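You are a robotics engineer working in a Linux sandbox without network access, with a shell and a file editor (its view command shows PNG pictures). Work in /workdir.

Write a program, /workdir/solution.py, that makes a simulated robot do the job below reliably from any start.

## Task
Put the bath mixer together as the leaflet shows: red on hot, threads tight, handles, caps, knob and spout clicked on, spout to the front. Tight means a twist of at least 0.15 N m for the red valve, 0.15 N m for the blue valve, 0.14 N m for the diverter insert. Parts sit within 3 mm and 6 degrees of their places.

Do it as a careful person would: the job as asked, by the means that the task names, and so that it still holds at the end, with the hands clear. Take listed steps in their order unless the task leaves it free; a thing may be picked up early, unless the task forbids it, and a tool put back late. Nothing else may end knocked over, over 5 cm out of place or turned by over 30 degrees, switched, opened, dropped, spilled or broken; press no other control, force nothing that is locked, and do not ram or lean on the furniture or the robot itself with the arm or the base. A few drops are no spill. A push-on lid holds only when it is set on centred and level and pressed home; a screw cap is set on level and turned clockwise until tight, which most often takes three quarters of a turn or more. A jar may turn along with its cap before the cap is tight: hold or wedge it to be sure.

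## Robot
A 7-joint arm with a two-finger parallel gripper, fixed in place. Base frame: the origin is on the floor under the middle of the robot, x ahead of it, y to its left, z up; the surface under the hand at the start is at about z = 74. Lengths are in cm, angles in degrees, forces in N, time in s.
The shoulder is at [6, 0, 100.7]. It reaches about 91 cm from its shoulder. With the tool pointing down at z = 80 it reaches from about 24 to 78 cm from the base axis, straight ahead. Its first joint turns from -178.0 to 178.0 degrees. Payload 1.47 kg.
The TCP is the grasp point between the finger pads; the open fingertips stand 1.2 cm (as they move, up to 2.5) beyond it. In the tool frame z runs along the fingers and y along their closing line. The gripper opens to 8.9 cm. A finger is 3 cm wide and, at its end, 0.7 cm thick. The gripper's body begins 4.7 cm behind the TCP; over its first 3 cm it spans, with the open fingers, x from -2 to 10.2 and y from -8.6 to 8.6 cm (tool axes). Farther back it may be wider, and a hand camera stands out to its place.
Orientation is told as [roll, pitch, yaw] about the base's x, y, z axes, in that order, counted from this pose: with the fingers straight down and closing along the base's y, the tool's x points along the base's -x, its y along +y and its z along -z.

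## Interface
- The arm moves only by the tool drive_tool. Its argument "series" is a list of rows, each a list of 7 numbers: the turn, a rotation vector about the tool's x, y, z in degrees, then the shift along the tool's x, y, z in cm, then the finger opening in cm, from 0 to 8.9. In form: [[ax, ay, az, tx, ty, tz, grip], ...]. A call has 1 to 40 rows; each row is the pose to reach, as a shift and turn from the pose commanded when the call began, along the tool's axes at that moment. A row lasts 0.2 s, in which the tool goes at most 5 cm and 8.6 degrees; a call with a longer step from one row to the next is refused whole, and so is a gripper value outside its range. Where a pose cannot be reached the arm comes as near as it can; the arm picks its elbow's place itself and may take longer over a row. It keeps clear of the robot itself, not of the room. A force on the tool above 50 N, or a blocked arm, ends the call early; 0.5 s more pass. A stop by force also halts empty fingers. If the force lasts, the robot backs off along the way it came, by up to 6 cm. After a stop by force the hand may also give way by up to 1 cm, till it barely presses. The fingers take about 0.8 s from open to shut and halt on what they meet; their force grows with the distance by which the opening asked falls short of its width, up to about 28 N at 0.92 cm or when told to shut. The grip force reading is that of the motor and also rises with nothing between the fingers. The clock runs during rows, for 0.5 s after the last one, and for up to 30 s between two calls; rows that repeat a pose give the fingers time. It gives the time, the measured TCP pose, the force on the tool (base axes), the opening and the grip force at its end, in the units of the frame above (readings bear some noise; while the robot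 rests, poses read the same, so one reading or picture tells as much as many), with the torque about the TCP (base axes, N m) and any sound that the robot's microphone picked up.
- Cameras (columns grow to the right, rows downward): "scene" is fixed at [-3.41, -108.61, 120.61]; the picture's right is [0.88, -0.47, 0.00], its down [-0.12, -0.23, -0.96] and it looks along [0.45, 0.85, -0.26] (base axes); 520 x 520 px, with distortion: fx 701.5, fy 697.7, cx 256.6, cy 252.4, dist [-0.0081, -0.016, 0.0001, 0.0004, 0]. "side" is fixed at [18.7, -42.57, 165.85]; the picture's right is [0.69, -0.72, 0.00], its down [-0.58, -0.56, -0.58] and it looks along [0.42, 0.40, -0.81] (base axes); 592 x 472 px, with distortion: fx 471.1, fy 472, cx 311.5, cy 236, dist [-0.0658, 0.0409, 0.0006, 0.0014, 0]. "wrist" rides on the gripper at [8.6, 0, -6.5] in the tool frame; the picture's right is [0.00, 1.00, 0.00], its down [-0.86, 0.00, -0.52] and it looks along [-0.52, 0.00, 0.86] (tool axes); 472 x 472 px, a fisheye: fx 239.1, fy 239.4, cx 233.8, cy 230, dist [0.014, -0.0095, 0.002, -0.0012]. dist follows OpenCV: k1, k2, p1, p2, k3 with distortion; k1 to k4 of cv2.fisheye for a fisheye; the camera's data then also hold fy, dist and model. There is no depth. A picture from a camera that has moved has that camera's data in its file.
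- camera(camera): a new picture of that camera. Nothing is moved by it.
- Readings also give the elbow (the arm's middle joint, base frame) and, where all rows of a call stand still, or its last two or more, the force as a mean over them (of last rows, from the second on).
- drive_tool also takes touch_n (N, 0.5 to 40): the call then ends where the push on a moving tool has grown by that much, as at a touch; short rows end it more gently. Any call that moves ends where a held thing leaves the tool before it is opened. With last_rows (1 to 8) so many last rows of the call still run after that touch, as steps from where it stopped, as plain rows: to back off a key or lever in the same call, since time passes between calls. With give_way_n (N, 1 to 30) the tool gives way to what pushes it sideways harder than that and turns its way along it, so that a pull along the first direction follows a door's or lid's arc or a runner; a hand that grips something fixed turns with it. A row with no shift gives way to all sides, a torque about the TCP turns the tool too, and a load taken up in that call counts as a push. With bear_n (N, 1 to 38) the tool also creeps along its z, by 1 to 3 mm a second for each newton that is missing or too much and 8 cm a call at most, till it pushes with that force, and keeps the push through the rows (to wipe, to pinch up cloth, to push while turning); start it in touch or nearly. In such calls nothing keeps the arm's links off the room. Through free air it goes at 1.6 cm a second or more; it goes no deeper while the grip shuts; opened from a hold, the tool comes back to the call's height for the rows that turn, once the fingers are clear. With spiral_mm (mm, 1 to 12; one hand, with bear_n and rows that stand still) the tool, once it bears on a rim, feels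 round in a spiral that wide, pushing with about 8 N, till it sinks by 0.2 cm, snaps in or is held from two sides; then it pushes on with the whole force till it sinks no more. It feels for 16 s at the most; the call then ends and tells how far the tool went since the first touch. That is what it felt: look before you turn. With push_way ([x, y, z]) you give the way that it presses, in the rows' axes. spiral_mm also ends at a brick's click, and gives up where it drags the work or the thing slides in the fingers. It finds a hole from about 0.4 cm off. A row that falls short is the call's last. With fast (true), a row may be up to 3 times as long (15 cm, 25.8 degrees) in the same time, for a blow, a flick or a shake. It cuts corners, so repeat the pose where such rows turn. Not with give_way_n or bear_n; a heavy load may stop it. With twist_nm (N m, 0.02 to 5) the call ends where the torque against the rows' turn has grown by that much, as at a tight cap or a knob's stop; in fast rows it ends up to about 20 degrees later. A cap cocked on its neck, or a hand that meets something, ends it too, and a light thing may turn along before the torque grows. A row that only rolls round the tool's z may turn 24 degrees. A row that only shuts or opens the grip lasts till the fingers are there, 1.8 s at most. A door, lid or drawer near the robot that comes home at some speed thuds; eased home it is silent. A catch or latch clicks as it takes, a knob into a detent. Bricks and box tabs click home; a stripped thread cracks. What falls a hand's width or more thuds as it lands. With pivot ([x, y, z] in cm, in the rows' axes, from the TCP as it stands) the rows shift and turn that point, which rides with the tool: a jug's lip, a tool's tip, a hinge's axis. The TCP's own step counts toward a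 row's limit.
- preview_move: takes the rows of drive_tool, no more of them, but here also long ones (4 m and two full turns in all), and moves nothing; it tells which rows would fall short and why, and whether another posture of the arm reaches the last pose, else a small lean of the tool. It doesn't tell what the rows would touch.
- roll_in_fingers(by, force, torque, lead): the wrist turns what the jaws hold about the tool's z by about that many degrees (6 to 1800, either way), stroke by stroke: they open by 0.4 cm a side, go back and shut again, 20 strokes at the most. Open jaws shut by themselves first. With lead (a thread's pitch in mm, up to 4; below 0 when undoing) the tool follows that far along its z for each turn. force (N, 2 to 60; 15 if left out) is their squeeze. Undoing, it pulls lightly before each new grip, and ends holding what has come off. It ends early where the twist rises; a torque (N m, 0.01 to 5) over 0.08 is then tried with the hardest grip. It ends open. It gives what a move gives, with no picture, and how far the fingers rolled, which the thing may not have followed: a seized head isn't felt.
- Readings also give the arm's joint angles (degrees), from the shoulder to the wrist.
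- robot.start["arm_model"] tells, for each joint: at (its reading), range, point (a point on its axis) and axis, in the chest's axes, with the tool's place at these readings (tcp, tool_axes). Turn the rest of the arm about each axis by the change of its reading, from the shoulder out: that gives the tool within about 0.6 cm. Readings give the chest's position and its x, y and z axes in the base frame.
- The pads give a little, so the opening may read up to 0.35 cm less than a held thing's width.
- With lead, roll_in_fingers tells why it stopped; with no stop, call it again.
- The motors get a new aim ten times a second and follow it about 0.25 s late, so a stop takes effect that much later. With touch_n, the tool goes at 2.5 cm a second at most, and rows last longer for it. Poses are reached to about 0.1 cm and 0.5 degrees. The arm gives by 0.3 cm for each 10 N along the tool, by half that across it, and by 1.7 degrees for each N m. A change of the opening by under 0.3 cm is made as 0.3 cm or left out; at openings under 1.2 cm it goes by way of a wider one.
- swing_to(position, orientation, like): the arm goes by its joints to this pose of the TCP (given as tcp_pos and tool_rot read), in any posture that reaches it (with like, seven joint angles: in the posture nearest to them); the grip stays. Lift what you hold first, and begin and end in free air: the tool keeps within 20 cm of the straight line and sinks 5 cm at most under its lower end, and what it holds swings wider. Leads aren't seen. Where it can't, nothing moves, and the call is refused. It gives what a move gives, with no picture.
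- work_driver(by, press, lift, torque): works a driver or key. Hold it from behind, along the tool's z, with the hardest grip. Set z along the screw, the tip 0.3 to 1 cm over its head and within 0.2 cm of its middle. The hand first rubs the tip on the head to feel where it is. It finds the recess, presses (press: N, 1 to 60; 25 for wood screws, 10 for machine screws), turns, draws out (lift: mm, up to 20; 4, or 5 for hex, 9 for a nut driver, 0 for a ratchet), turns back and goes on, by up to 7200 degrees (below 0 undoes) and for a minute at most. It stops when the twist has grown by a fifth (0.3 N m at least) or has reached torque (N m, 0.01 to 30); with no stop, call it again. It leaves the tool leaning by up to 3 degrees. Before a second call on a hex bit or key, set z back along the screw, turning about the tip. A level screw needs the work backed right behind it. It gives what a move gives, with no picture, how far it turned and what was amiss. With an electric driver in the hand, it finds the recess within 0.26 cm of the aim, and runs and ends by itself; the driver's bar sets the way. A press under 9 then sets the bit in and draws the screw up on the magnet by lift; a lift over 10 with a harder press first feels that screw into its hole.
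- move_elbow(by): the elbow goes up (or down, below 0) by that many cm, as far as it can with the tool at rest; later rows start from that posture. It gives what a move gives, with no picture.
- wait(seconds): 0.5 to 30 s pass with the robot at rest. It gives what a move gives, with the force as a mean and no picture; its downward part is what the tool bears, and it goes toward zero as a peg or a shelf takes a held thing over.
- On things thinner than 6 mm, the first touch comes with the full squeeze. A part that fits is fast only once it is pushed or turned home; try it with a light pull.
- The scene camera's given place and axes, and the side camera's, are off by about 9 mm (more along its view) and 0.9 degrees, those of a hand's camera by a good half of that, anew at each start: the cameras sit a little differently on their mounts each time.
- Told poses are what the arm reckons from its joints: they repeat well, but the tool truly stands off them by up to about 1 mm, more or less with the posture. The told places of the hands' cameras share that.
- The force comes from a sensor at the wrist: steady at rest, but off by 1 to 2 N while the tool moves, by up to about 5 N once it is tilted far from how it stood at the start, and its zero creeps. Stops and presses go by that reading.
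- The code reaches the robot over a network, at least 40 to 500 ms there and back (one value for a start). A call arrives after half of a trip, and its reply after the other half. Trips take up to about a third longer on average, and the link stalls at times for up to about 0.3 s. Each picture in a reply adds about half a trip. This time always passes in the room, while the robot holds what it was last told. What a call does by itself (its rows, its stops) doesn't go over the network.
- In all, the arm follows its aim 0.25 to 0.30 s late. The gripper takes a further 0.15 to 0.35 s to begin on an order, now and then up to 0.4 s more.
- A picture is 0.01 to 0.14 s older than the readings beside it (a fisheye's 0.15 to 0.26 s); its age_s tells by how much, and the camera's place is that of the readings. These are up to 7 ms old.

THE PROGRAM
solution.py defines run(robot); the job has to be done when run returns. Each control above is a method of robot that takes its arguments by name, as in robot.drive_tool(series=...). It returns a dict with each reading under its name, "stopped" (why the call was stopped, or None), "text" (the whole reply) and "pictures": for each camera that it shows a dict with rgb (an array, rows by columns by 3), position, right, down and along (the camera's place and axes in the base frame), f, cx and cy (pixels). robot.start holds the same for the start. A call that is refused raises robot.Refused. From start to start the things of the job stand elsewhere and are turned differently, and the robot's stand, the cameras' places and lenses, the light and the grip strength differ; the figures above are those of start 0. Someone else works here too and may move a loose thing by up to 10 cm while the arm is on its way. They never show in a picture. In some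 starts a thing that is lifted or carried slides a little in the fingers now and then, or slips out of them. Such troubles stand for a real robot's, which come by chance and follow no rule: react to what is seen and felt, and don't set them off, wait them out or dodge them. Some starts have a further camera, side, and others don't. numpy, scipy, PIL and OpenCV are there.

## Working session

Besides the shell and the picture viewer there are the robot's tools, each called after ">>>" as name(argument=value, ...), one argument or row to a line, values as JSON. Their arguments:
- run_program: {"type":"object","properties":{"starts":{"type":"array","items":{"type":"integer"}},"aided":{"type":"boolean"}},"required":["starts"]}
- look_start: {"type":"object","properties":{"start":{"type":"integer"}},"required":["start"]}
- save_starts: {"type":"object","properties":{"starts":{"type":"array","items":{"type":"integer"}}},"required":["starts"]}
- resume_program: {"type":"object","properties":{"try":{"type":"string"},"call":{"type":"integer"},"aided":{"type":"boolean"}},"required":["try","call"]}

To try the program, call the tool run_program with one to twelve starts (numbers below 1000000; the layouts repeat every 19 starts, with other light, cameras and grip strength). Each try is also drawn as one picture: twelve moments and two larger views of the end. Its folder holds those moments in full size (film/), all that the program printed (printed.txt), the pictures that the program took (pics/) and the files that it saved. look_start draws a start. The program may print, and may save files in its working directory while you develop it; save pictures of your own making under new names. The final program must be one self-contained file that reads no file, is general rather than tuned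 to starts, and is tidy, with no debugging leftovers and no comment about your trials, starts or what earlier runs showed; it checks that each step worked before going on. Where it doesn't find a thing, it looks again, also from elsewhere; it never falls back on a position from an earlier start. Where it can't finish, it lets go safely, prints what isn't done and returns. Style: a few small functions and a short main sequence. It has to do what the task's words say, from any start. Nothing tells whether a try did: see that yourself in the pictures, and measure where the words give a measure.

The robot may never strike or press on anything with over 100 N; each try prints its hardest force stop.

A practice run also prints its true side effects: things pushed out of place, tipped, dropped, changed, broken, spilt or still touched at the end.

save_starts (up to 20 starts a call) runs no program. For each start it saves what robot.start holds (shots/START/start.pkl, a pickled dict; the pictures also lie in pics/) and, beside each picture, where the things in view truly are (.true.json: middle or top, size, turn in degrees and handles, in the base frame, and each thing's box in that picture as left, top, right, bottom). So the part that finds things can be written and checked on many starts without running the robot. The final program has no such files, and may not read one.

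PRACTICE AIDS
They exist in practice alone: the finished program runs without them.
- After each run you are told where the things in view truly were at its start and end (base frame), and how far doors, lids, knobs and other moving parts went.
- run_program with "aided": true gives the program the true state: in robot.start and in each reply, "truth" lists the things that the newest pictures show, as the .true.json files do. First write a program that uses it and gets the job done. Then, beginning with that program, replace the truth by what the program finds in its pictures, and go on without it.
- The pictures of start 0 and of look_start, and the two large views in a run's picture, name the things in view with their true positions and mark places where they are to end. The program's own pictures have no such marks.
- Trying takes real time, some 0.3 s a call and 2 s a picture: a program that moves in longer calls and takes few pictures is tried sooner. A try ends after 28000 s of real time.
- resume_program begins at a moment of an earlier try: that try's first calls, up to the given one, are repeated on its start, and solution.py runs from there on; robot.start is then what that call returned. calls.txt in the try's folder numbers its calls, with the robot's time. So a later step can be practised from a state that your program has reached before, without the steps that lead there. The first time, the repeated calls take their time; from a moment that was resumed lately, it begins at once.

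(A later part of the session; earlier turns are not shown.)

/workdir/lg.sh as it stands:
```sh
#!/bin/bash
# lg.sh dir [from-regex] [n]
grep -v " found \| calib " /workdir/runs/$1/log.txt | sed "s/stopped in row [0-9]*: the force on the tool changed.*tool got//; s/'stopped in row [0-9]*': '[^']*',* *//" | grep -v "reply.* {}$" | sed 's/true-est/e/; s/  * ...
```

>>> run_program(
  starts=[38,41,42,45,46,47,48,50,51,52,54,55],
  aided=true,
)

```text
start 38: the simulator could not run this start; take another

start 41: the simulator could not run this start; take another

start 42: the simulator could not run this start; take another

start 45: the simulator could not run this start; take another

start 46: the simulator could not run this start; take another

start 47: the simulator could not run this start; take another

start 48: the simulator could not run this start; take another

start 50: the simulator could not run this start; take another

start 51: the simulator could not run this start; take another

start 52: the simulator could not run this start; take another

start 54: the simulator could not run this start; take another

start 55: the simulator could not run this start; take another
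```

```bash
cd /workdir; ls runs | tail -5; df -h /workdir /tmp | cat; free -m; ps aux --sort=-%cpu | head -5 | cut -c1-150; mkdir -p /tmp/chk && cd /tmp/chk && time python3 -c "
import runpy; d=runpy.run_path('/workdir/solution.py'); print('run' in d)"; du -sh /workdir/runs
```

```text
022_start50
022_start51
022_start52
022_start54
022_start55
Filesystem      Size  Used Avail Use% Mounted on
/dev/vda        252G  4.2G   77G   6% /
/dev/vda        252G  4.2G   77G   6% /
               total        used        free      shared  buff/cache   available
Mem:            3984         284        3789          13          69        3699
Swap:              0           0           0
USER       PID %CPU %MEM    VSZ   RSS TTY      STAT START   TIME COMMAND
root        51  0.4  0.0      0     0 ?        S    Dec29   3:39 [kswapd0]
root         1  0.3  0.3  65752 13784 ?        S<Ll Dec29   2:56 /process_api --firecracker-init --addr 0.0.0.0:2024 --max-ws-buffer-size 32768 --bloc
root      6841  0.2  0.0      0     0 ?        I    03:52   0:02 [kdamond.0]
True
2.7G	/workdir/runs
real	0m0.814s
user	0m0.707s
sys	0m0.138s
```

>>> run_program(
  starts=[38],
  aided=true,
)

```text
start 38: the program ran to its end; ended at 1166 s after 579 calls; force stops 0; side effects: none; picture: runs/023_start38/film.png
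truly, at the start (base frame, cm): chrome shroud middle [73.5, 36.2, 75.1], turned 170.0 degrees; chrome shroud middle [65.9, 29.5, 75.1], turned -47.0 degrees; spout ring middle [41.0, 30.5, 74.5], turned -169.0 degrees; red valve middle [48.6, 27.7, 75.2], turned 149.0 degrees; blue valve middle [46.9, -7.7, 75.2], turned -137.0 degrees; red cross handle middle [47.5, -33.0, 75.3], turned 48.0 degrees; blue cross handle middle [64.7, -34.5, 75.3], turned -135.0 degrees; red index cap middle [53.6, -4.8, 74.8], turned -36.0 degrees; blue index cap middle [54.7, -20.6, 74.8], turned -38.0 degrees; diverter insert middle [64.5, -14.6, 75.2], turned 154.0 degrees; diverter knob middle [45.6, 37.8, 75.2], turned 153.0 degrees; swan spout middle [66.1, -23.4, 80.5], turned -103.0 degrees; valve holder middle [59.0, 19.0, 75.2], turned -90.0 degrees
truly, at the end (base frame, cm): chrome shroud middle [62.1, -8.4, 83.9], turned 141.0 degrees; chrome shroud middle [62.0, 6.5, 83.9], turned -43.0 degrees; spout ring middle [62.1, -1.0, 82.3], turned -123.0 degrees; red valve middle [62.0, 6.5, 83.9], turned 166.0 degrees; blue valve middle [62.0, -8.5, 83.9], turned 133.0 degrees; red cross handle middle [62.0, 6.5, 86.5], turned 91.0 degrees; blue cross handle middle [62.0, -8.5, 86.5], turned -180.0 degrees; red index cap middle [62.0, 6.5, 88.1], turned 174.0 degrees; blue index cap middle [62.0, -8.5, 88.1], turned -68.0 degrees; diverter insert middle [66.6, -1.0, 83.6], turned 168.0 degrees; diverter knob middle [66.6, -1.0, 85.6], turned 148.0 degrees; swan spout middle [58.0, -0.9, 86.5], turned -91.0 degrees; valve holder middle [59.0, 19.0, 75.2], turned -90.0 degrees; leaflet middle [88.5, 5.2, 87.3], turned -84.0 degrees; spout holder middle [66.2, -23.5, 76.9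], turned -103.0 degrees
blue valve: it is not where it was seen
red shroud: it slipped out of the fingers
```

```bash
cd /workdir; rm -rf runs/022_*; ./lg.sh 023_start38 "blue valve" 42 | cut -c1-150; grep -E "=====|top |press " runs/023_start38/log.txt | cut -d' ' -f2- | tr '\n' '|' | cut -c1-2500
```

```text
90/243 ===== blue valve
90/243 plan 7.77 [47.29 -7.56 76.99] yaw 194 lean 15 roll -0 open 4.2 -> [60.46 -9.31 85.11] yaw 210 lean -75 roll 0
93/250 NEW PLACE blue valve [50.1, -0.4, 75.2] tilt 90
93/250 spot v21 0.01 moved [0.39 0.28 0. ] e [2.84 6.89 0. ] tilt 90 yaw -78.0
93/250 !!!! it is not where it was seen
123/290 guess blue valve 0.6 [50.13 -0.37 75.11] tilt 88 e [-0.03 -0.03 0.09] tilt 90 yaw -78.0
136/315 option blue valve 0.76 [50.1 -0.4 75.14] tilt 90 e [0. 0. 0.06] tilt 90 yaw -78.0
136/315 option blue valve 0.8 [50.1 -0.41 75.2 ] tilt 90 e [-0. 0.01 0. ] tilt 90 yaw -78.0
136/315 guess blue valve 0.17 [ 61.84 -22.03 77.36] tilt 46 e [-11.74 21.63 -2.16] tilt 90 yaw -78.0
136/315 guess blue valve 0.01 [47.18 -7.81 74.86] tilt 96 e [2.92 7.41 0.34] tilt 90 yaw -78.0
136/315 plan 0.99 [49.72 -0.5 76.87] yaw 14 lean 8 roll 0 open 4.2 -> [ 38.66 -24.3 76.87] yaw -30 lean 8 roll 0
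139/329 spot v35 0.64 moved [0.01 0.05 0. ] e [-0.02 -0.03 0. ] tilt 90 yaw -78.0
142/332 spot v36 0.59 moved [-0.05 -0.05 0. ] e [0.03 0.05 0. ] tilt 90 yaw -78.0
144/334 gripped v37 o 2.72 e [-0.02 0.02 0. ] tilt 90 yaw -76.0 
154/351 NEW PLACE blue valve [39.1, -24.5, 75.2] tilt 90
163/362 option blue valve 0.74 [ 39.11 -24.44 75.15] tilt 89 e [-0.01 -0.06 0.05] tilt 90 yaw -121.0
163/362 option blue valve 0.79 [ 39.12 -24.44 75.2 ] tilt 90 e [-0.02 -0.06 0. ] tilt 90 yaw -121.0
163/362 plan 7.09 [ 39.47 -24.64 76.99] yaw -30 lean -15 roll 0 open 4.2 -> [60.28 -7.94 85.11] yaw -15 lean 75 roll 0
166/371 spot v42 0.61 moved [-0.03 0.05 0. ] e [ 0.01 -0.11 0. ] tilt 90 yaw -121.0
169/374 spot v43 0.62 moved [-0.05 -0.02 0. ] e [ 0.06 -0.1 0. ] tilt 90 yaw -121.0
171/376 gripped v44 o 2.76 e [ 0.09 -0.05 0. ] tilt 90 yaw 58.0 
177/385 above v45 o 2.76 e [0.03 0. 0.09] tilt 0 yaw 164.0 
180/389 touched v46 o 2.76 e [-0.06 -0.05 0.13] tilt 1 yaw 165.0 from goal [ 0.08 -0.05 -0.12]
189/467 reply [61.96, -8.41, 85.9] [-0.7, 0.0, -0.3] 4.04 {'fingers rolled': 1100.0, 'strokes': 7}
190/520 reply [61.99, -8.46, 85.72] [-0.6, 0.0, -0.3] 4.0 the twist at the wrist rose to the torque asked for {'fingers rolled': 363.0, 'strokes': 6}
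198/531 top -0.04 0
200/533 true [([62.0, -8.5, 83.9], 133.0, 0)]
200/533 ===== insert
200/533 plan 8.88 [ 66.8 -15.67 76.72] yaw -26 lean 0 roll 0 open 1.5 -> [ 41.25 -25.8 76.72] yaw -30 lean 0 roll 0
204/540 spot v47 0.46 moved [0.23 0.32 0. ] e [-0.08 -0.2 -0.05] tilt 90 yaw 154.0
207/544 spot v48 0.35 moved [-0.24 -0.31 0. ] e [ 0.05 -0.08 -0.05] tilt 90 yaw 154.0
209/545 gripped v49 o 0.6 e [ 0.06 -0.03 -0.04] tilt 90 yaw 63.0 
222/566 NEW PLACE diverter insert [39.0, -24.5, 75.2] tilt 90
231/577 option insert 0.59 [ 39.1 -24.43 75.17] tilt 88 e [-0.1 -0.07 0.03] tilt 90 yaw 59.0
231/577 option insert 0.63 [ 39.06 -24.41 75.25] tilt 90 e [-0.06 -0.09 -0.05] tilt 90 yaw 59.0
231/577 plan 7.62 [ 40.14 -25.06 77.1 ] yaw -31 lean -22 roll 0 open 4.1 -> [64.76 -0.91 85.26] yaw 0 lean 67 roll 0
234/586 spot v54 0.64 moved [-0.06 0.08 0. ] e [ 0.01 -0.15 -0.05] tilt 90 yaw 59.0
237/590 spot v55 0.68 moved [-0.06 -0.23 0. ] e [-0. -0.06 -0.05] tilt 90 yaw 59.0
239/591 gripped v56 o 2.44 e [ 0.13 -0.04 -0.06] tilt 90 yaw 58.0 
245/601 above v57 o 2.44 e [0.13 0.07 0.16] tilt 1 yaw 167.0 
249/606 touched v58 o 2.44 e [ 0.07 -0.01 0.14] tilt 0 yaw 168.0 from goal [-0.08 -0.09 -0.14]
258/682 reply [66.6, -0.97, 85.63] [-0.7, 0.3, -0.1] 3.72 {'fingers rolled': 1080.0, 'strokes': 7}
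===== red valve|top -0.04 0|===== blue valve|top -0.04 0|===== insert|top -0.09 0|===== red shroud|top -0.02 0|press 8 [-1.2, 0.6, 3.7] -0.03 0|===== blue shroud|top -0.01 0|press 8 [-1.8, 0.6, 3.6] -0.02 0|===== red handle|top 0.1 0|press 15 [-3.9, 0.3, 6.7] 0.09 0|press 25 [-8.8, -0.4, 16.0] 0.07 0|press 35 [-12.8, -0.9, 23.7] 0.06 0|press 43 [-16.5, -1.6, 31.3] -0.04 1|===== blue handle|top 0.11 0|press 15 [-3.4, 0.8, 6.5] 0.1 0|press 25 [-8.2, 1.6, 15.7] 0.08 0|press 35 [-10.5, 2.8, 22.8] 0.08 0|press 43 [-14.6, 3.4, 30.5] -0.04 1|===== red cap|top -0.04 1|===== blue cap|top -0.04 1|===== ring|top -0.09 0|press 8 [-2.5, 0.6, 3.5] -0.09 0|===== knob|top 0.08 0|press 15 [-1.6, 0.7, 5.2] 0.07 0|press 25 [-5.8, 0.2, 12.8] -0.01 1|===== spout|top -0.46 0|press 15 [-2.3, 0.5, 5.8] -0.5 0|press 25 [-4.3, 0.3, 14.2] -0.48 0|press 35 [-7.2, 0.5, 22.4] -0.52 0|press 43 [-8.6, 0.0, 31.4] -0.55 1|
```

>>> run_program(
  starts=[41,42,45,46,47,48,50,51,52,54,55],
  aided=true,
)

```text
start 41: the program ran to its end; ended at 2088 s after 951 calls; force stops 0; side effects: none; picture: runs/024_start41/film.png
truly, at the start (base frame, cm): chrome shroud middle [40.3, 34.6, 75.1], turned -114.0 degrees; chrome shroud middle [42.9, 0.9, 75.1], turned 144.0 degrees; spout ring middle [76.0, -11.8, 74.5], turned -92.0 degrees; red valve middle [56.2, 8.8, 75.2], turned -136.0 degrees; blue valve middle [39.8, 12.6, 75.2], turned -166.0 degrees; red cross handle middle [49.4, -25.8, 75.3], turned -74.0 degrees; blue cross handle middle [69.1, -29.5, 75.3], turned -69.0 degrees; red index cap middle [57.2, -5.1, 74.8], turned -70.0 degrees; blue index cap middle [58.4, -15.5, 74.8], turned 84.0 degrees; diverter insert middle [76.0, 16.5, 75.2], turned -115.0 degrees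; diverter knob middle [63.8, 29.0, 75.2], turned -79.0 degrees; swan spout middle [69.1, -20.1, 80.5], turned -92.0 degrees
truly, at the end (base frame, cm): chrome shroud middle [67.0, -8.5, 83.9], turned -115.0 degrees; chrome shroud middle [67.0, 6.5, 83.9], turned 105.0 degrees; spout ring middle [67.1, -1.0, 82.3], turned 30.0 degrees; red valve middle [67.0, 6.5, 83.9], turned 180.0 degrees; blue valve middle [67.0, -8.5, 83.9], turned 165.0 degrees; red cross handle middle [67.0, 6.5, 86.5], turned 0.0 degrees; blue cross handle middle [67.0, -8.5, 86.5], turned -1.0 degrees; red index cap middle [67.0, 6.5, 88.1], turned 20.0 degrees; blue index cap middle [67.0, -8.5, 88.1], turned 78.0 degrees; diverter insert middle [71.6, -1.0, 83.6], turned -151.0 degrees; diverter knob middle [71.6, -0.9, 85.7], turned -81.0 degrees; swan spout middle [69.1, -20.1, 80.5], turned -92.0 degrees; leaflet middle [89.8, 5.3, 87.3], turned -91.0 degrees; spout holder middle [69.3, -20.1, 76.9], turned -92.0 degrees; valve holder middle [65.7, 21.1, 75.2], turned -87.0 degrees
red shroud: it slipped out of the fingers
red shroud: the fingers did not get it
knob: it is not home
knob: it was not found
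knob: the fingers did not get it
knob: it is not where it was seen
knob: it was not found
knob: it was not found
Not done: knob, spout

start 42: the program ran to its end; ended at 2234 s after 1169 calls; force stops 0; side effects: none; picture: runs/024_start42/film.png
truly, at the start (base frame, cm): chrome shroud middle [73.6, 1.2, 75.1], turned 21.0 degrees; chrome shroud middle [72.2, 16.2, 75.1], turned 138.0 degrees; spout ring middle [41.6, -17.4, 74.5], turned -175.0 degrees; red valve middle [68.4, 38.1, 75.2], turned 96.0 degrees; blue valve middle [44.9, 4.8, 75.2], turned -44.0 degrees; red cross handle middle [48.9, -35.6, 75.3], turned 27.0 degrees; blue cross handle middle [63.0, -35.4, 75.3], turned -58.0 degrees; red index cap middle [51.5, -1.1, 74.8], turned -99.0 degrees; blue index cap middle [51.3, -9.1, 74.8], turned 88.0 degrees; diverter insert middle [54.0, -1.7, 75.4], turned -172.0 degrees; diverter knob middle [50.5, 24.8, 75.2], turned 2.0 degrees; swan spout middle [59.4, -13.2, 77.1], turned -114.0 degrees; valve holder middle [59.0, 19.0, 75.2], turned -90.0 degrees; spout holder middle [59.0, -21.0, 76.9], turned -90.0 degrees
truly, at the end (base frame, cm): chrome shroud middle [62.0, -8.4, 83.9], turned -53.0 degrees; chrome shroud middle [62.0, 6.5, 83.9], turned 123.0 degrees; spout ring middle [62.0, -1.0, 82.3], turned -130.0 degrees; red valve middle [62.0, 6.5, 83.9], turned 149.0 degrees; blue valve middle [62.0, -8.5, 83.9], turned 173.0 degrees; red cross handle middle [62.0, 6.5, 86.5], turned 180.0 degrees; blue cross handle middle [62.0, -8.5, 86.5], turned -89.0 degrees; red index cap middle [62.0, 6.5, 88.1], turned -170.0 degrees; blue index cap middle [62.0, -8.5, 88.1], turned 133.0 degrees; diverter insert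 middle [66.6, -1.0, 83.6], turned 172.0 degrees; diverter knob middle [66.6, -1.0, 85.6], turned -89.0 degrees; swan spout middle [81.7, -22.6, 75.4], turned -149.0 degrees; spout holder middle [58.0, -20.8, 76.9], turned -88.0 degrees; leaflet middle [92.5, -6.4, 87.3], turned -81.0 degrees
red valve: it slipped out of the fingers
knob: it is not home
spout: it is not where it was seen
spout: it would not go on
spout: it would not go on
spout: it would not go on
spout: it slipped out of the fingers
spout: it is not where it was seen
Not done: spout

start 45: the program ran to its end; ended at 1175 s after 539 calls; force stops 0; side effects: none; picture: runs/024_start45/film.png
truly, at the start (base frame, cm): chrome shroud middle [52.8, -2.0, 75.1], turned 177.0 degrees; chrome shroud middle [64.9, 22.7, 75.1], turned -52.0 degrees; spout ring middle [80.3, 5.1, 74.5], turned 26.0 degrees; red valve middle [45.2, -0.6, 75.2], turned -178.0 degrees; blue valve middle [58.2, 25.8, 75.2], turned 136.0 degrees; red cross handle middle [44.4, -29.4, 75.3], turned -49.0 degrees; blue cross handle middle [79.6, -33.6, 75.3], turned -38.0 degrees; red index cap middle [57.8, -9.5, 74.8], turned 124.0 degrees; blue index cap middle [58.3, -14.6, 74.8], turned 124.0 degrees; diverter insert middle [50.4, -11.3, 75.2], turned -30.0 degrees; diverter knob middle [60.1, 36.5, 75.2], turned -131.0 degrees; swan spout middle [65.7, -26.0, 80.5], turned -83.0 degrees; spout holder middle [65.9, -26.0, 76.9], turned -83.0 degrees; valve holder middle [64.0, 14.0, 75.2], turned -90.0 degrees
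truly, at the end (base frame, cm): chrome shroud middle [67.1, 1.6, 83.9], turned 176.0 degrees; chrome shroud middle [67.1, -13.5, 83.9], turned -67.0 degrees; spout ring middle [67.1, -5.9, 82.3], turned -152.0 degrees; red valve middle [67.0, 1.5, 83.9], turned 179.0 degrees; blue valve middle [67.0, -13.5, 83.9], turned 164.0 degrees; red cross handle middle [67.0, 1.5, 86.5], turned 0.0 degrees; blue cross handle middle [67.0, -13.5, 86.5], turned -91.0 degrees; red index cap middle [67.0, 1.5, 88.2], turned -147.0 degrees; blue index cap middle [67.0, -13.5, 88.1], turned 153.0 degrees; diverter insert middle [71.6, -6.0, 83.6], turned 76.0 degrees; diverter knob middle [71.6, -6.0, 85.6], turned -131.0 degrees; swan spout middle [63.0, -6.0, 86.5], turned -90.0 degrees; spout holder middle [65.8, -25.9, 76.9], turned -83.0 degrees; valve holder middle [64.0, 14.0, 75.2], turned -90.0 degrees; leaflet middle [95.6, -0.4, 87.3], turned -91.0 degrees
red handle: it slipped out of the fingers
red handle: it is not where it was seen

start 46: the program ran to its end; ended at 1330 s after 570 calls; force stops 0; side effects: none; picture: runs/024_start46/film.png
truly, at the start (base frame, cm): chrome shroud middle [66.4, 16.6, 75.1], turned 164.0 degrees; chrome shroud middle [57.3, 21.6, 75.1], turned -129.0 degrees; spout ring middle [78.8, -12.5, 74.5], turned -161.0 degrees; red valve middle [77.6, 6.1, 75.2], turned 42.0 degrees; blue valve middle [47.5, 21.3, 75.2], turned -62.0 degrees; red cross handle middle [58.5, -43.2, 75.3], turned -90.0 degrees; blue cross handle middle [78.1, -36.1, 75.3], turned -92.0 degrees; red index cap middle [53.9, -19.0, 74.8], turned -87.0 degrees; blue index cap middle [48.8, -22.6, 74.8], turned 18.0 degrees;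 diverter insert middle [49.9, -5.1, 75.2], turned 60.0 degrees; diverter knob middle [54.2, 32.0, 75.2], turned -70.0 degrees; swan spout middle [65.6, -30.5, 80.5], turned -102.0 degrees; valve holder middle [64.0, 9.0, 75.2], turned -90.0 degrees
truly, at the end (base frame, cm): chrome shroud middle [66.9, -18.5, 83.9], turned 94.0 degrees; chrome shroud middle [67.1, -3.5, 83.9], turned -130.0 degrees; spout ring middle [67.0, -11.1, 82.3], turned 19.0 degrees; red valve middle [67.0, -3.5, 83.9], turned -137.0 degrees; blue valve middle [67.0, -18.5, 83.9], turned 164.0 degrees; red cross handle middle [67.0, -3.5, 86.5], turned -90.0 degrees; blue cross handle middle [67.0, -18.5, 86.5], turned -90.0 degrees; red index cap middle [67.0, -3.5, 88.1], turned -119.0 degrees; blue index cap middle [67.0, -18.5, 88.1], turned 18.0 degrees; diverter insert middle [71.6, -11.0, 83.6], turned -180.0 degrees; diverter knob middle [71.6, -11.0, 85.6], turned -85.0 degrees; swan spout middle [63.0, -11.0, 86.5], turned -90.0 degrees; spout holder middle [65.7, -30.5, 76.9], turned -102.0 degrees; valve holder middle [64.0, 9.0, 75.2], turned -90.0 degrees; leaflet middle [95.6, -12.6, 87.3], turned -98.0 degrees
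knob: it is not home
knob: it is not home

start 47: the program ran to its end; ended at 1198 s after 488 calls; force stops 0; side effects: none; picture: runs/024_start47/film.png
truly, at the start (base frame, cm): chrome shroud middle [77.7, 27.0, 75.1], turned 25.0 degrees; chrome shroud middle [61.1, 38.6, 75.1], turned 38.0 degrees; spout ring middle [40.4, 18.0, 74.5], turned -45.0 degrees; red valve middle [77.8, 16.8, 75.2], turned -33.0 degrees; blue valve middle [41.4, 3.2, 75.2], turned 126.0 degrees; red cross handle middle [51.1, -35.9, 75.3], turned 168.0 degrees; blue cross handle middle [64.2, -30.1, 75.3], turned -65.0 degrees; red index cap middle [46.7, -6.8, 74.8], turned -105.0 degrees; blue index cap middle [52.0, -11.6, 74.8], turned -78.0 degrees; diverter insert middle [47.0, 2.5, 75.2], turned -118.0 degrees; diverter knob middle [51.8, 35.6, 75.2], turned -164.0 degrees; swan spout middle [59.5, -20.6, 78.5], turned 6.0 degrees; valve holder middle [59.0, 19.0, 75.2], turned -90.0 degrees
truly, at the end (base frame, cm): chrome shroud middle [62.1, -8.4, 83.9], turned 9.0 degrees; chrome shroud middle [62.0, 6.6, 83.9], turned 37.0 degrees; spout ring middle [62.1, -1.0, 82.3], turned 0.0 degrees; red valve middle [62.0, 6.5, 83.9], turned -180.0 degrees; blue valve middle [62.0, -8.5, 83.9], turned 166.0 degrees; red cross handle middle [62.0, 6.5, 86.5], turned 180.0 degrees; blue cross handle middle [62.0, -8.5, 86.5], turned -90.0 degrees; red index cap middle [62.0, 6.5, 88.2], turned -104.0 degrees; blue index cap middle [62.0, -8.5, 88.1], turned -138.0 degrees; diverter insert middle [66.6, -1.0, 83.6], turned 154.0 degrees; diverter knob middle [66.6, -1.0, 85.6], turned -166.0 degrees; swan spout middle [58.1, -0.5, 86.5], turned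 -97.0 degrees; spout holder middle [59.0, -21.1, 76.9], turned -90.0 degrees; valve holder middle [59.0, 19.0, 75.2], turned -90.0 degrees; leaflet middle [87.6, -10.3, 87.3], turned -93.0 degrees
insert: it is not where it was seen

start 48: the program ran to its end; ended at 1003 s after 447 calls; force stops 0; side effects: none; picture: runs/024_start48/film.png
truly, at the start (base frame, cm): chrome shroud middle [44.0, 10.3, 75.1], turned 152.0 degrees; chrome shroud middle [68.3, 27.9, 75.1], turned -8.0 degrees; spout ring middle [44.4, 16.9, 74.5], turned -96.0 degrees; red valve middle [53.2, -6.9, 75.2], turned 154.0 degrees; blue valve middle [51.4, 32.2, 75.2], turned 171.0 degrees; red cross handle middle [41.2, -28.0, 75.3], turned -77.0 degrees; blue cross handle middle [64.4, -35.6, 75.3], turned 148.0 degrees; red index cap middle [50.3, 2.7, 74.8], turned -57.0 degrees; blue index cap middle [47.1, -10.8, 74.8], turned -90.0 degrees; diverter insert middle [59.0, 39.1, 75.2], turned -108.0 degrees; diverter knob middle [59.0, 48.4, 75.2], turned -138.0 degrees; swan spout middle [57.9, -18.6, 80.5], turned -96.0 degrees; spout holder middle [58.0, -18.6, 76.9], turned -96.0 degrees
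truly, at the end (base frame, cm): chrome shroud middle [62.1, 6.5, 83.9], turned 152.0 degrees; chrome shroud middle [62.0, -8.4, 83.9], turned -24.0 degrees; spout ring middle [62.0, -1.0, 82.3], turned -51.0 degrees; red valve middle [62.0, 6.5, 83.9], turned 166.0 degrees; blue valve middle [62.0, -8.5, 83.9], turned 165.0 degrees; red cross handle middle [62.0, 6.5, 86.5], turned 0.0 degrees; blue cross handle middle [62.0, -8.5, 86.5], turned 90.0 degrees; red index cap middle [62.0, 6.5, 88.1], turned -102.0 degrees; blue index cap middle [62.0, -8.5, 88.2], turned -105.0 degrees; diverter insert middle [66.6, -1.0, 83.6], turned -175.0 degrees; diverter knob middle [66.6, -1.0, 85.6], turned -139.0 degrees; swan spout middle [58.0, -1.1, 86.5], turned -88.0 degrees; leaflet middle [84.3, -5.2, 87.3], turned -75.0 degrees; spout holder middle [58.0, -18.6, 76.9], turned -96.0 degrees; valve holder middle [59.0, 19.0, 75.2], turned -90.0 degrees

start 50: the program ran to its end; ended at 1452 s after 687 calls; force stops 0; side effects: none; picture: runs/024_start50/film.png
truly, at the start (base frame, cm): chrome shroud middle [40.2, 13.5, 75.1], turned -87.0 degrees; chrome shroud middle [46.0, 21.2, 75.1], turned -57.0 degrees; spout ring middle [42.7, -13.0, 74.5], turned 70.0 degrees; red valve middle [67.6, 31.9, 75.2], turned 153.0 degrees; blue valve middle [48.0, 7.9, 75.2], turned -27.0 degrees; red cross handle middle [46.1, -26.2, 75.3], turned -168.0 degrees; blue cross handle middle [68.3, -29.1, 75.3], turned -84.0 degrees; red index cap middle [51.9, -3.4, 74.8], turned 137.0 degrees; blue index cap middle [51.8, -12.0, 74.8], turned 76.0 degrees; diverter insert middle [74.5, 19.3, 75.2], turned -44.0 degrees; diverter knob middle [46.9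, 27.0, 75.2], turned -180.0 degrees; swan spout middle [59.3, -19.8, 78.6], turned 2.0 degrees; spout holder middle [59.0, -21.0, 76.9], turned -90.0 degrees
truly, at the end (base frame, cm): chrome shroud middle [62.0, 6.6, 83.9], turned -87.0 degrees; chrome shroud middle [62.1, -8.5, 83.9], turned -103.0 degrees; spout ring middle [62.1, -1.0, 82.3], turned 116.0 degrees; red valve middle [62.0, 6.5, 83.9], turned 168.0 degrees; blue valve middle [62.0, -8.5, 83.9], turned 165.0 degrees; red cross handle middle [62.0, 6.5, 86.5], turned -90.0 degrees; blue cross handle middle [62.0, -8.5, 86.5], turned -90.0 degrees; red index cap middle [62.0, 6.6, 88.2], turned 61.0 degrees; blue index cap middle [62.0, -8.5, 88.1], turned 16.0 degrees; diverter insert middle [66.6, -1.0, 83.6], turned 164.0 degrees; diverter knob middle [66.6, -1.0, 85.7], turned -180.0 degrees; swan spout middle [59.3, -19.8, 78.6], turned 2.0 degrees; leaflet middle [88.5, -12.2, 87.3], turned -74.0 degrees; spout holder middle [59.0, -21.0, 76.9], turned -90.0 degrees; valve holder middle [59.0, 19.0, 75.2], turned -90.0 degrees
knob: it is not home
knob: it is not home
knob: it is not home
knob: it is not home
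knob: it is not home
knob: it is not home
Not done: knob, spout

start 51: the program ran to its end; ended at 1654 s after 807 calls; force stops 0; side effects: none; picture: runs/024_start51/film.png
truly, at the start (base frame, cm): chrome shroud middle [74.8, 28.8, 75.1], turned 47.0 degrees; chrome shroud middle [55.9, 32.9, 75.1], turned -172.0 degrees; spout ring middle [45.2, -0.1, 74.5], turned -143.0 degrees; red valve middle [71.0, -1.1, 75.2], turned 71.0 degrees; blue valve middle [74.4, 18.2, 75.2], turned 98.0 degrees; red cross handle middle [49.2, -17.6, 75.3], turned -80.0 degrees; blue cross handle middle [69.7, -29.7, 75.3], turned 153.0 degrees; red index cap middle [52.8, 8.7, 74.8], turned -30.0 degrees; blue index cap middle [48.6, -9.7, 74.8], turned 77.0 degrees; diverter insert middle [71.2, 9.2, 75.2], turned -76.0 degrees; diverter knob middle [42.7, 36.6, 75.2], turned -70.0 degrees; swan spout middle [67.7, -14.7, 80.5], turned -57.0 degrees; valve holder middle [59.0, 24.0, 75.2], turned -90.0 degrees
truly, at the end (base frame, cm): chrome shroud middle [62.1, -3.4, 83.9], turned 45.0 degrees; chrome shroud middle [62.1, 11.5, 83.9], turned -155.0 degrees; spout ring middle [62.0, 4.0, 82.3], turned -97.0 degrees; red valve middle [62.0, 11.5, 83.9], turned -165.0 degrees; blue valve middle [62.0, -3.5, 83.9], turned -135.0 degrees; red cross handle middle [62.0, 11.5, 86.5], turned -90.0 degrees; blue cross handle middle [62.0, -3.5, 86.5], turned 90.0 degrees; red index cap middle [62.0, 11.5, 88.2], turned -94.0 degrees; blue index cap middle [62.0, -3.5, 88.1], turned 76.0 degrees; diverter insert middle [66.6, 4.0, 83.6], turned 140.0 degrees; diverter knob middle [66.6, 4.0, 85.7], turned -73.0 degrees; swan spout middle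 [67.7, -14.7, 80.5], turned -57.0 degrees; leaflet middle [90.6, 9.4, 87.3], turned -94.0 degrees; spout holder middle [67.9, -14.6, 76.9], turned -57.0 degrees; valve holder middle [59.0, 24.0, 75.2], turned -90.0 degrees
blue shroud: it slipped out of the fingers
knob: it is not home
knob: it is not home
knob: it is not home
knob: it is not home
knob: it is not home
knob: it is not home
Not done: knob, spout

start 52: the simulator could not run this start; take another

start 54: the program ran to its end; ended at 1008 s after 481 calls; force stops 0; side effects: none; picture: runs/024_start54/film.png
truly, at the start (base frame, cm): chrome shroud middle [76.2, 21.4, 75.1], turned -116.0 degrees; chrome shroud middle [51.2, 14.9, 75.1], turned 0.0 degrees; spout ring middle [32.2, 17.3, 74.5], turned 109.0 degrees; red valve middle [41.4, 10.4, 75.2], turned -7.0 degrees; blue valve middle [43.4, 40.0, 75.2], turned -39.0 degrees; red cross handle middle [44.3, -11.3, 75.3], turned -108.0 degrees; blue cross handle middle [69.4, -26.8, 75.3], turned -109.0 degrees; red index cap middle [48.9, 5.4, 74.8], turned -107.0 degrees; blue index cap middle [46.2, -1.2, 74.8], turned -3.0 degrees; diverter insert middle [72.1, 8.5, 75.2], turned 122.0 degrees; diverter knob middle [66.3, 58.7, 75.2], turned -30.0 degrees; swan spout middle [65.7, -10.5, 80.5], turned -71.0 degrees; spout holder middle [65.9, -10.4, 76.9], turned -71.0 degrees; valve holder middle [59.0, 29.0, 75.2], turned -90.0 degrees
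truly, at the end (base frame, cm): chrome shroud middle [62.1, 1.6, 83.9], turned -161.0 degrees; chrome shroud middle [62.1, 16.6, 83.9], turned -31.0 degrees; spout ring middle [62.1, 9.1, 82.3], turned 153.0 degrees; red valve middle [62.0, 16.5, 83.9], turned -165.0 degrees; blue valve middle [62.0, 1.5, 83.9], turned 157.0 degrees; red cross handle middle [62.0, 16.5, 86.5], turned -90.0 degrees; blue cross handle middle [62.0, 1.5, 86.5], turned -90.0 degrees; red index cap middle [62.0, 16.5, 88.1], turned -152.0 degrees; blue index cap middle [62.0, 1.5, 88.1], turned 1.0 degrees; diverter insert middle [66.6, 9.0, 83.6], turned -178.0 degrees; diverter knob middle [66.6, 9.0, 85.6], turned -44.0 degrees; swan spout middle [58.0, 9.1, 86.5], turned -91.0 degrees; valve holder middle [59.0, 29.0, 75.2], turned -90.0 degrees; spout holder middle [65.8, -10.4, 76.9], turned -71.0 degrees; leaflet middle [93.0, 9.3, 87.3], turned -85.0 degrees
insert: its thread did not come tight

start 55: the program ran to its end; ended at 930 s after 445 calls; force stops 0; side effects: none; picture: runs/024_start55/film.png
truly, at the start (base frame, cm): chrome shroud middle [44.6, 16.2, 75.1], turned -144.0 degrees; chrome shroud middle [55.0, 31.3, 75.1], turned 3.0 degrees; spout ring middle [81.0, 18.4, 74.5], turned -48.0 degrees; red valve middle [51.2, 4.1, 75.2], turned -9.0 degrees; blue valve middle [63.5, 28.3, 75.2], turned 150.0 degrees; red cross handle middle [52.6, -35.4, 75.3], turned -15.0 degrees; blue cross handle middle [67.3, -27.6, 75.3], turned -37.0 degrees; red index cap middle [50.5, -2.6, 74.8], turned -84.0 degrees; blue index cap middle [53.6, -13.7, 74.8], turned -92.0 degrees; diverter insert middle [71.8, -1.5, 75.2], turned 75.0 degrees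; diverter knob middle [69.4, 28.8, 75.2], turned -88.0 degrees; swan spout middle [64.0, -18.5, 80.5], turned -89.0 degrees; valve holder middle [59.0, 19.0, 75.2], turned -90.0 degrees
truly, at the end (base frame, cm): chrome shroud middle [62.0, 6.5, 83.9], turned -144.0 degrees; chrome shroud middle [62.1, -8.5, 83.9], turned -12.0 degrees; spout ring middle [62.0, -0.9, 82.3], turned 162.0 degrees; red valve middle [62.0, 6.5, 83.9], turned -180.0 degrees; blue valve middle [62.0, -8.5, 83.9], turned 147.0 degrees; red cross handle middle [62.0, 6.5, 86.5], turned 1.0 degrees; blue cross handle middle [62.0, -8.5, 86.5], turned 0.0 degrees; red index cap middle [62.0, 6.5, 88.1], turned -129.0 degrees; blue index cap middle [62.0, -8.5, 88.1], turned 59.0 degrees; diverter insert middle [66.6, -1.0, 83.6], turned -106.0 degrees; diverter knob middle [66.6, -1.0, 85.6], turned -88.0 degrees; swan spout middle [58.0, -0.9, 86.5], turned -91.0 degrees; spout holder middle [64.2, -18.5, 76.9], turned -89.0 degrees; valve holder middle [59.0, 19.0, 75.2], turned -90.0 degrees; leaflet middle [91.0, -10.3, 87.3], turned -74.0 degrees
```

```bash
cd /workdir; for s in 41 42 46 50 51; do echo "## $s"; ./lg.sh 024_start$s "===== knob" 200 | grep -E "plan|touched|spiral|top |press |true|!!!" | head -17 | cut -c1-140; done
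```

```text
## 41
587/1397 plan 0.02 [63.81 28.92 77.29] yaw 0 lean 0 roll 0 open 4.0 -> [71.66 -1.02 87.81] yaw -0 lean 0 roll 0
605/1423 touched v132 o 2.32 e [-0.08 -0.04 -0.04] tilt 0 yaw -79.0 from goal [0.02 0.06 0.02]
611/1434 top 0.2 0
612/1437 press 15 [-3.2, 0.8, 5.1] 0.19 0
613/1440 press 25 [-6.0, 0.6, 12.1] 0.18 0
614/1442 press 35 [-8.0, 0.4, 20.6] 0.15 0
615/1445 press 43 [-15.6, 0.7, 30.5] 0.14 0
616/1448 press 48 [-17.1, 0.6, 36.1] 0.13 0
617/1450 press 48 [-21.6, 0.9, 40.8] 0.13 0
619/1452 true [([71.6, -1.0, 85.7], -79.0, 0)]
619/1452 !!!! it is not home
677/1558 !!!! it was not found
735/1667 plan 21.94 [67.46 -4.12 84.55] yaw 265 lean 22 roll 7 open 4.0 -> [ 40.83 -18.6 77.17] yaw 60 lean -6 roll 38
745/1714 !!!! the fingers did not get it
816/1840 plan 20.21 [67.04 -3.88 84.19] yaw 260 lean 8 roll -1 open 4.4 -> [ 41.01 -19. 76.97] yaw 41 lean -9 roll 36
823/1868 !!!! it is not where it was seen
881/1971 !!!! it was not found
## 42
459/988 plan 0.1 [50.57 24.72 77.29] yaw 90 lean 0 roll 0 open 4.0 -> [66.62 -1.03 87.81] yaw -0 lean 0 roll 0
477/1011 touched v100 o 2.37 e [-0.07 -0.01 -0.03] tilt 0 yaw -88.0 from goal [0.05 0.03 0.01]
483/1020 top 0.17 0
484/1022 press 15 [-2.5, 0.2, 6.0] 0.16 0
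485/1024 press 25 [-4.7, -0.1, 14.1] 0.16 0
486/1027 press 35 [-9.1, 1.0, 22.4] 0.12 0
487/1029 press 43 [-14.1, 1.1, 31.2] 0.12 0
488/1032 press 48 [-18.1, 1.2, 38.4] 0.11 0
489/1034 press 48 [-20.6, 1.1, 42.6] 0.11 0
491/1035 true [([66.6, -1.0, 85.7], -88.0, 0)]
491/1035 !!!! it is not home
540/1112 top 0.16 0
541/1114 press 15 [-2.1, 0.1, 6.4] 0.14 0
542/1116 press 25 [-4.8, -0.4, 13.8] 0.13 0
543/1119 press 35 [-10.7, -0.2, 21.4] 0.05 1
545/1120 true [([66.6, -1.0, 85.6], -89.0, 0)]
559/1139 plan 9.93 [ 63.29 -14.46 79.26] yaw -75 lean -14 roll -4 open 3.6 -> [ 62.36 -21.73 81.17] yaw 240 lean -53 roll 0
## 46
391/989 plan 0.03 [54.23 31.87 77.29] yaw 0 lean 0 roll 0 open 4.0 -> [ 71.54 -11.08 87.81] yaw -15 lean 0 roll 0
410/1021 touched v78 o 2.37 e [0.02 0.09 0.07] tilt 3 yaw -87.0 from goal [ 0.04 -0.02 0.01]
416/1032 top 0.14 0
417/1034 press 15 [-2.7, 0.7, 5.6] 0.14 0
418/1037 press 25 [-5.7, 1.0, 12.6] 0.13 0
419/1040 press 35 [-7.1, 2.0, 20.7] 0.12 0
420/1043 press 43 [-12.2, 2.8, 28.5] 0.11 0
421/1046 press 48 [-17.1, 3.4, 36.3] 0.1 0
422/1048 press 48 [-19.2, 3.7, 39.9] 0.09 0
424/1050 true [([71.6, -11.0, 85.7], -86.0, 0)]
424/1050 !!!! it is not home
473/1148 top 0.14 0
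474/1151 press 15 [-2.7, 0.4, 5.4] 0.14 0
475/1154 press 25 [-5.4, 0.9, 12.9] 0.13 0
476/1156 press 35 [-6.4, 0.8, 19.5] 0.12 0
477/1160 press 43 [-10.7, 2.0, 28.3] 0.11 0
478/1162 press 48 [-15.2, 2.7, 35.9] 0.1 0
## 50
359/877 plan 0.03 [46.97 27.08 77.29] yaw 0 lean 0 roll 0 open 4.0 -> [66.64 -0.94 87.81] yaw -0 lean 0 roll 0
377/904 touched v71 o 2.37 e [-0.13 -0.02 0.07] tilt 2 yaw 180.0 from goal [-0.01 -0.04 0.01]
383/913 top 0.13 0
384/916 press 15 [-3.2, -0.3, 6.2] 0.12 0
385/918 press 25 [-7.5, -0.2, 14.8] 0.13 0
386/921 press 35 [-8.2, -0.1, 21.7] 0.1 0
387/924 press 43 [-12.7, -0.3, 30.3] 0.09 0
388/926 press 48 [-16.8, -0.2, 37.5] 0.08 0
389/928 press 48 [-19.2, -0.2, 41.8] 0.08 0
391/930 true [([66.6, -1.0, 85.7], -180.0, 0)]
391/930 !!!! it is not home
440/1015 top 0.15 0
441/1018 press 15 [-3.4, -0.2, 6.4] 0.14 0
442/1020 press 25 [-7.5, -0.1, 14.7] 0.13 0
443/1023 press 35 [-9.3, -0.2, 22.0] 0.1 0
444/1026 press 43 [-13.6, -0.1, 30.5] 0.09 0
445/1028 press 48 [-17.8, -0.1, 37.8] 0.08 0
## 51
480/1060 plan 0.06 [42.69 36.52 77.29] yaw 0 lean 0 roll 0 open 4.0 -> [66.6 3.93 87.81] yaw -0 lean 0 roll 0
498/1084 touched v102 o 2.38 e [-0.11 -0. -0.03] tilt 0 yaw -70.0 from goal [0.11 0.07 0.01]
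504/1094 top 0.15 0
505/1096 press 15 [-3.1, -0.1, 6.5] 0.14 0
506/1098 press 25 [-6.0, -0.3, 14.1] 0.13 0
507/1101 press 35 [-9.2, -0.5, 22.2] 0.1 0
508/1104 press 43 [-13.7, -0.5, 30.7] 0.09 0
509/1106 press 48 [-17.7, -1.0, 37.7] 0.08 0
510/1109 press 48 [-20.2, -1.0, 42.2] 0.08 0
512/1110 true [([66.6, 4.0, 85.7], -70.0, 0)]
512/1110 !!!! it is not home
561/1199 top 0.16 0
562/1202 press 15 [-0.9, 0.1, 5.7] 0.15 0
563/1204 press 25 [-5.4, -0.2, 14.1] 0.12 0
564/1207 press 35 [-7.9, -0.1, 22.0] 0.11 0
565/1210 press 43 [-12.5, -0.4, 30.5] 0.1 0
566/1212 press 48 [-17.5, -0.7, 39.2] 0.09 0
```

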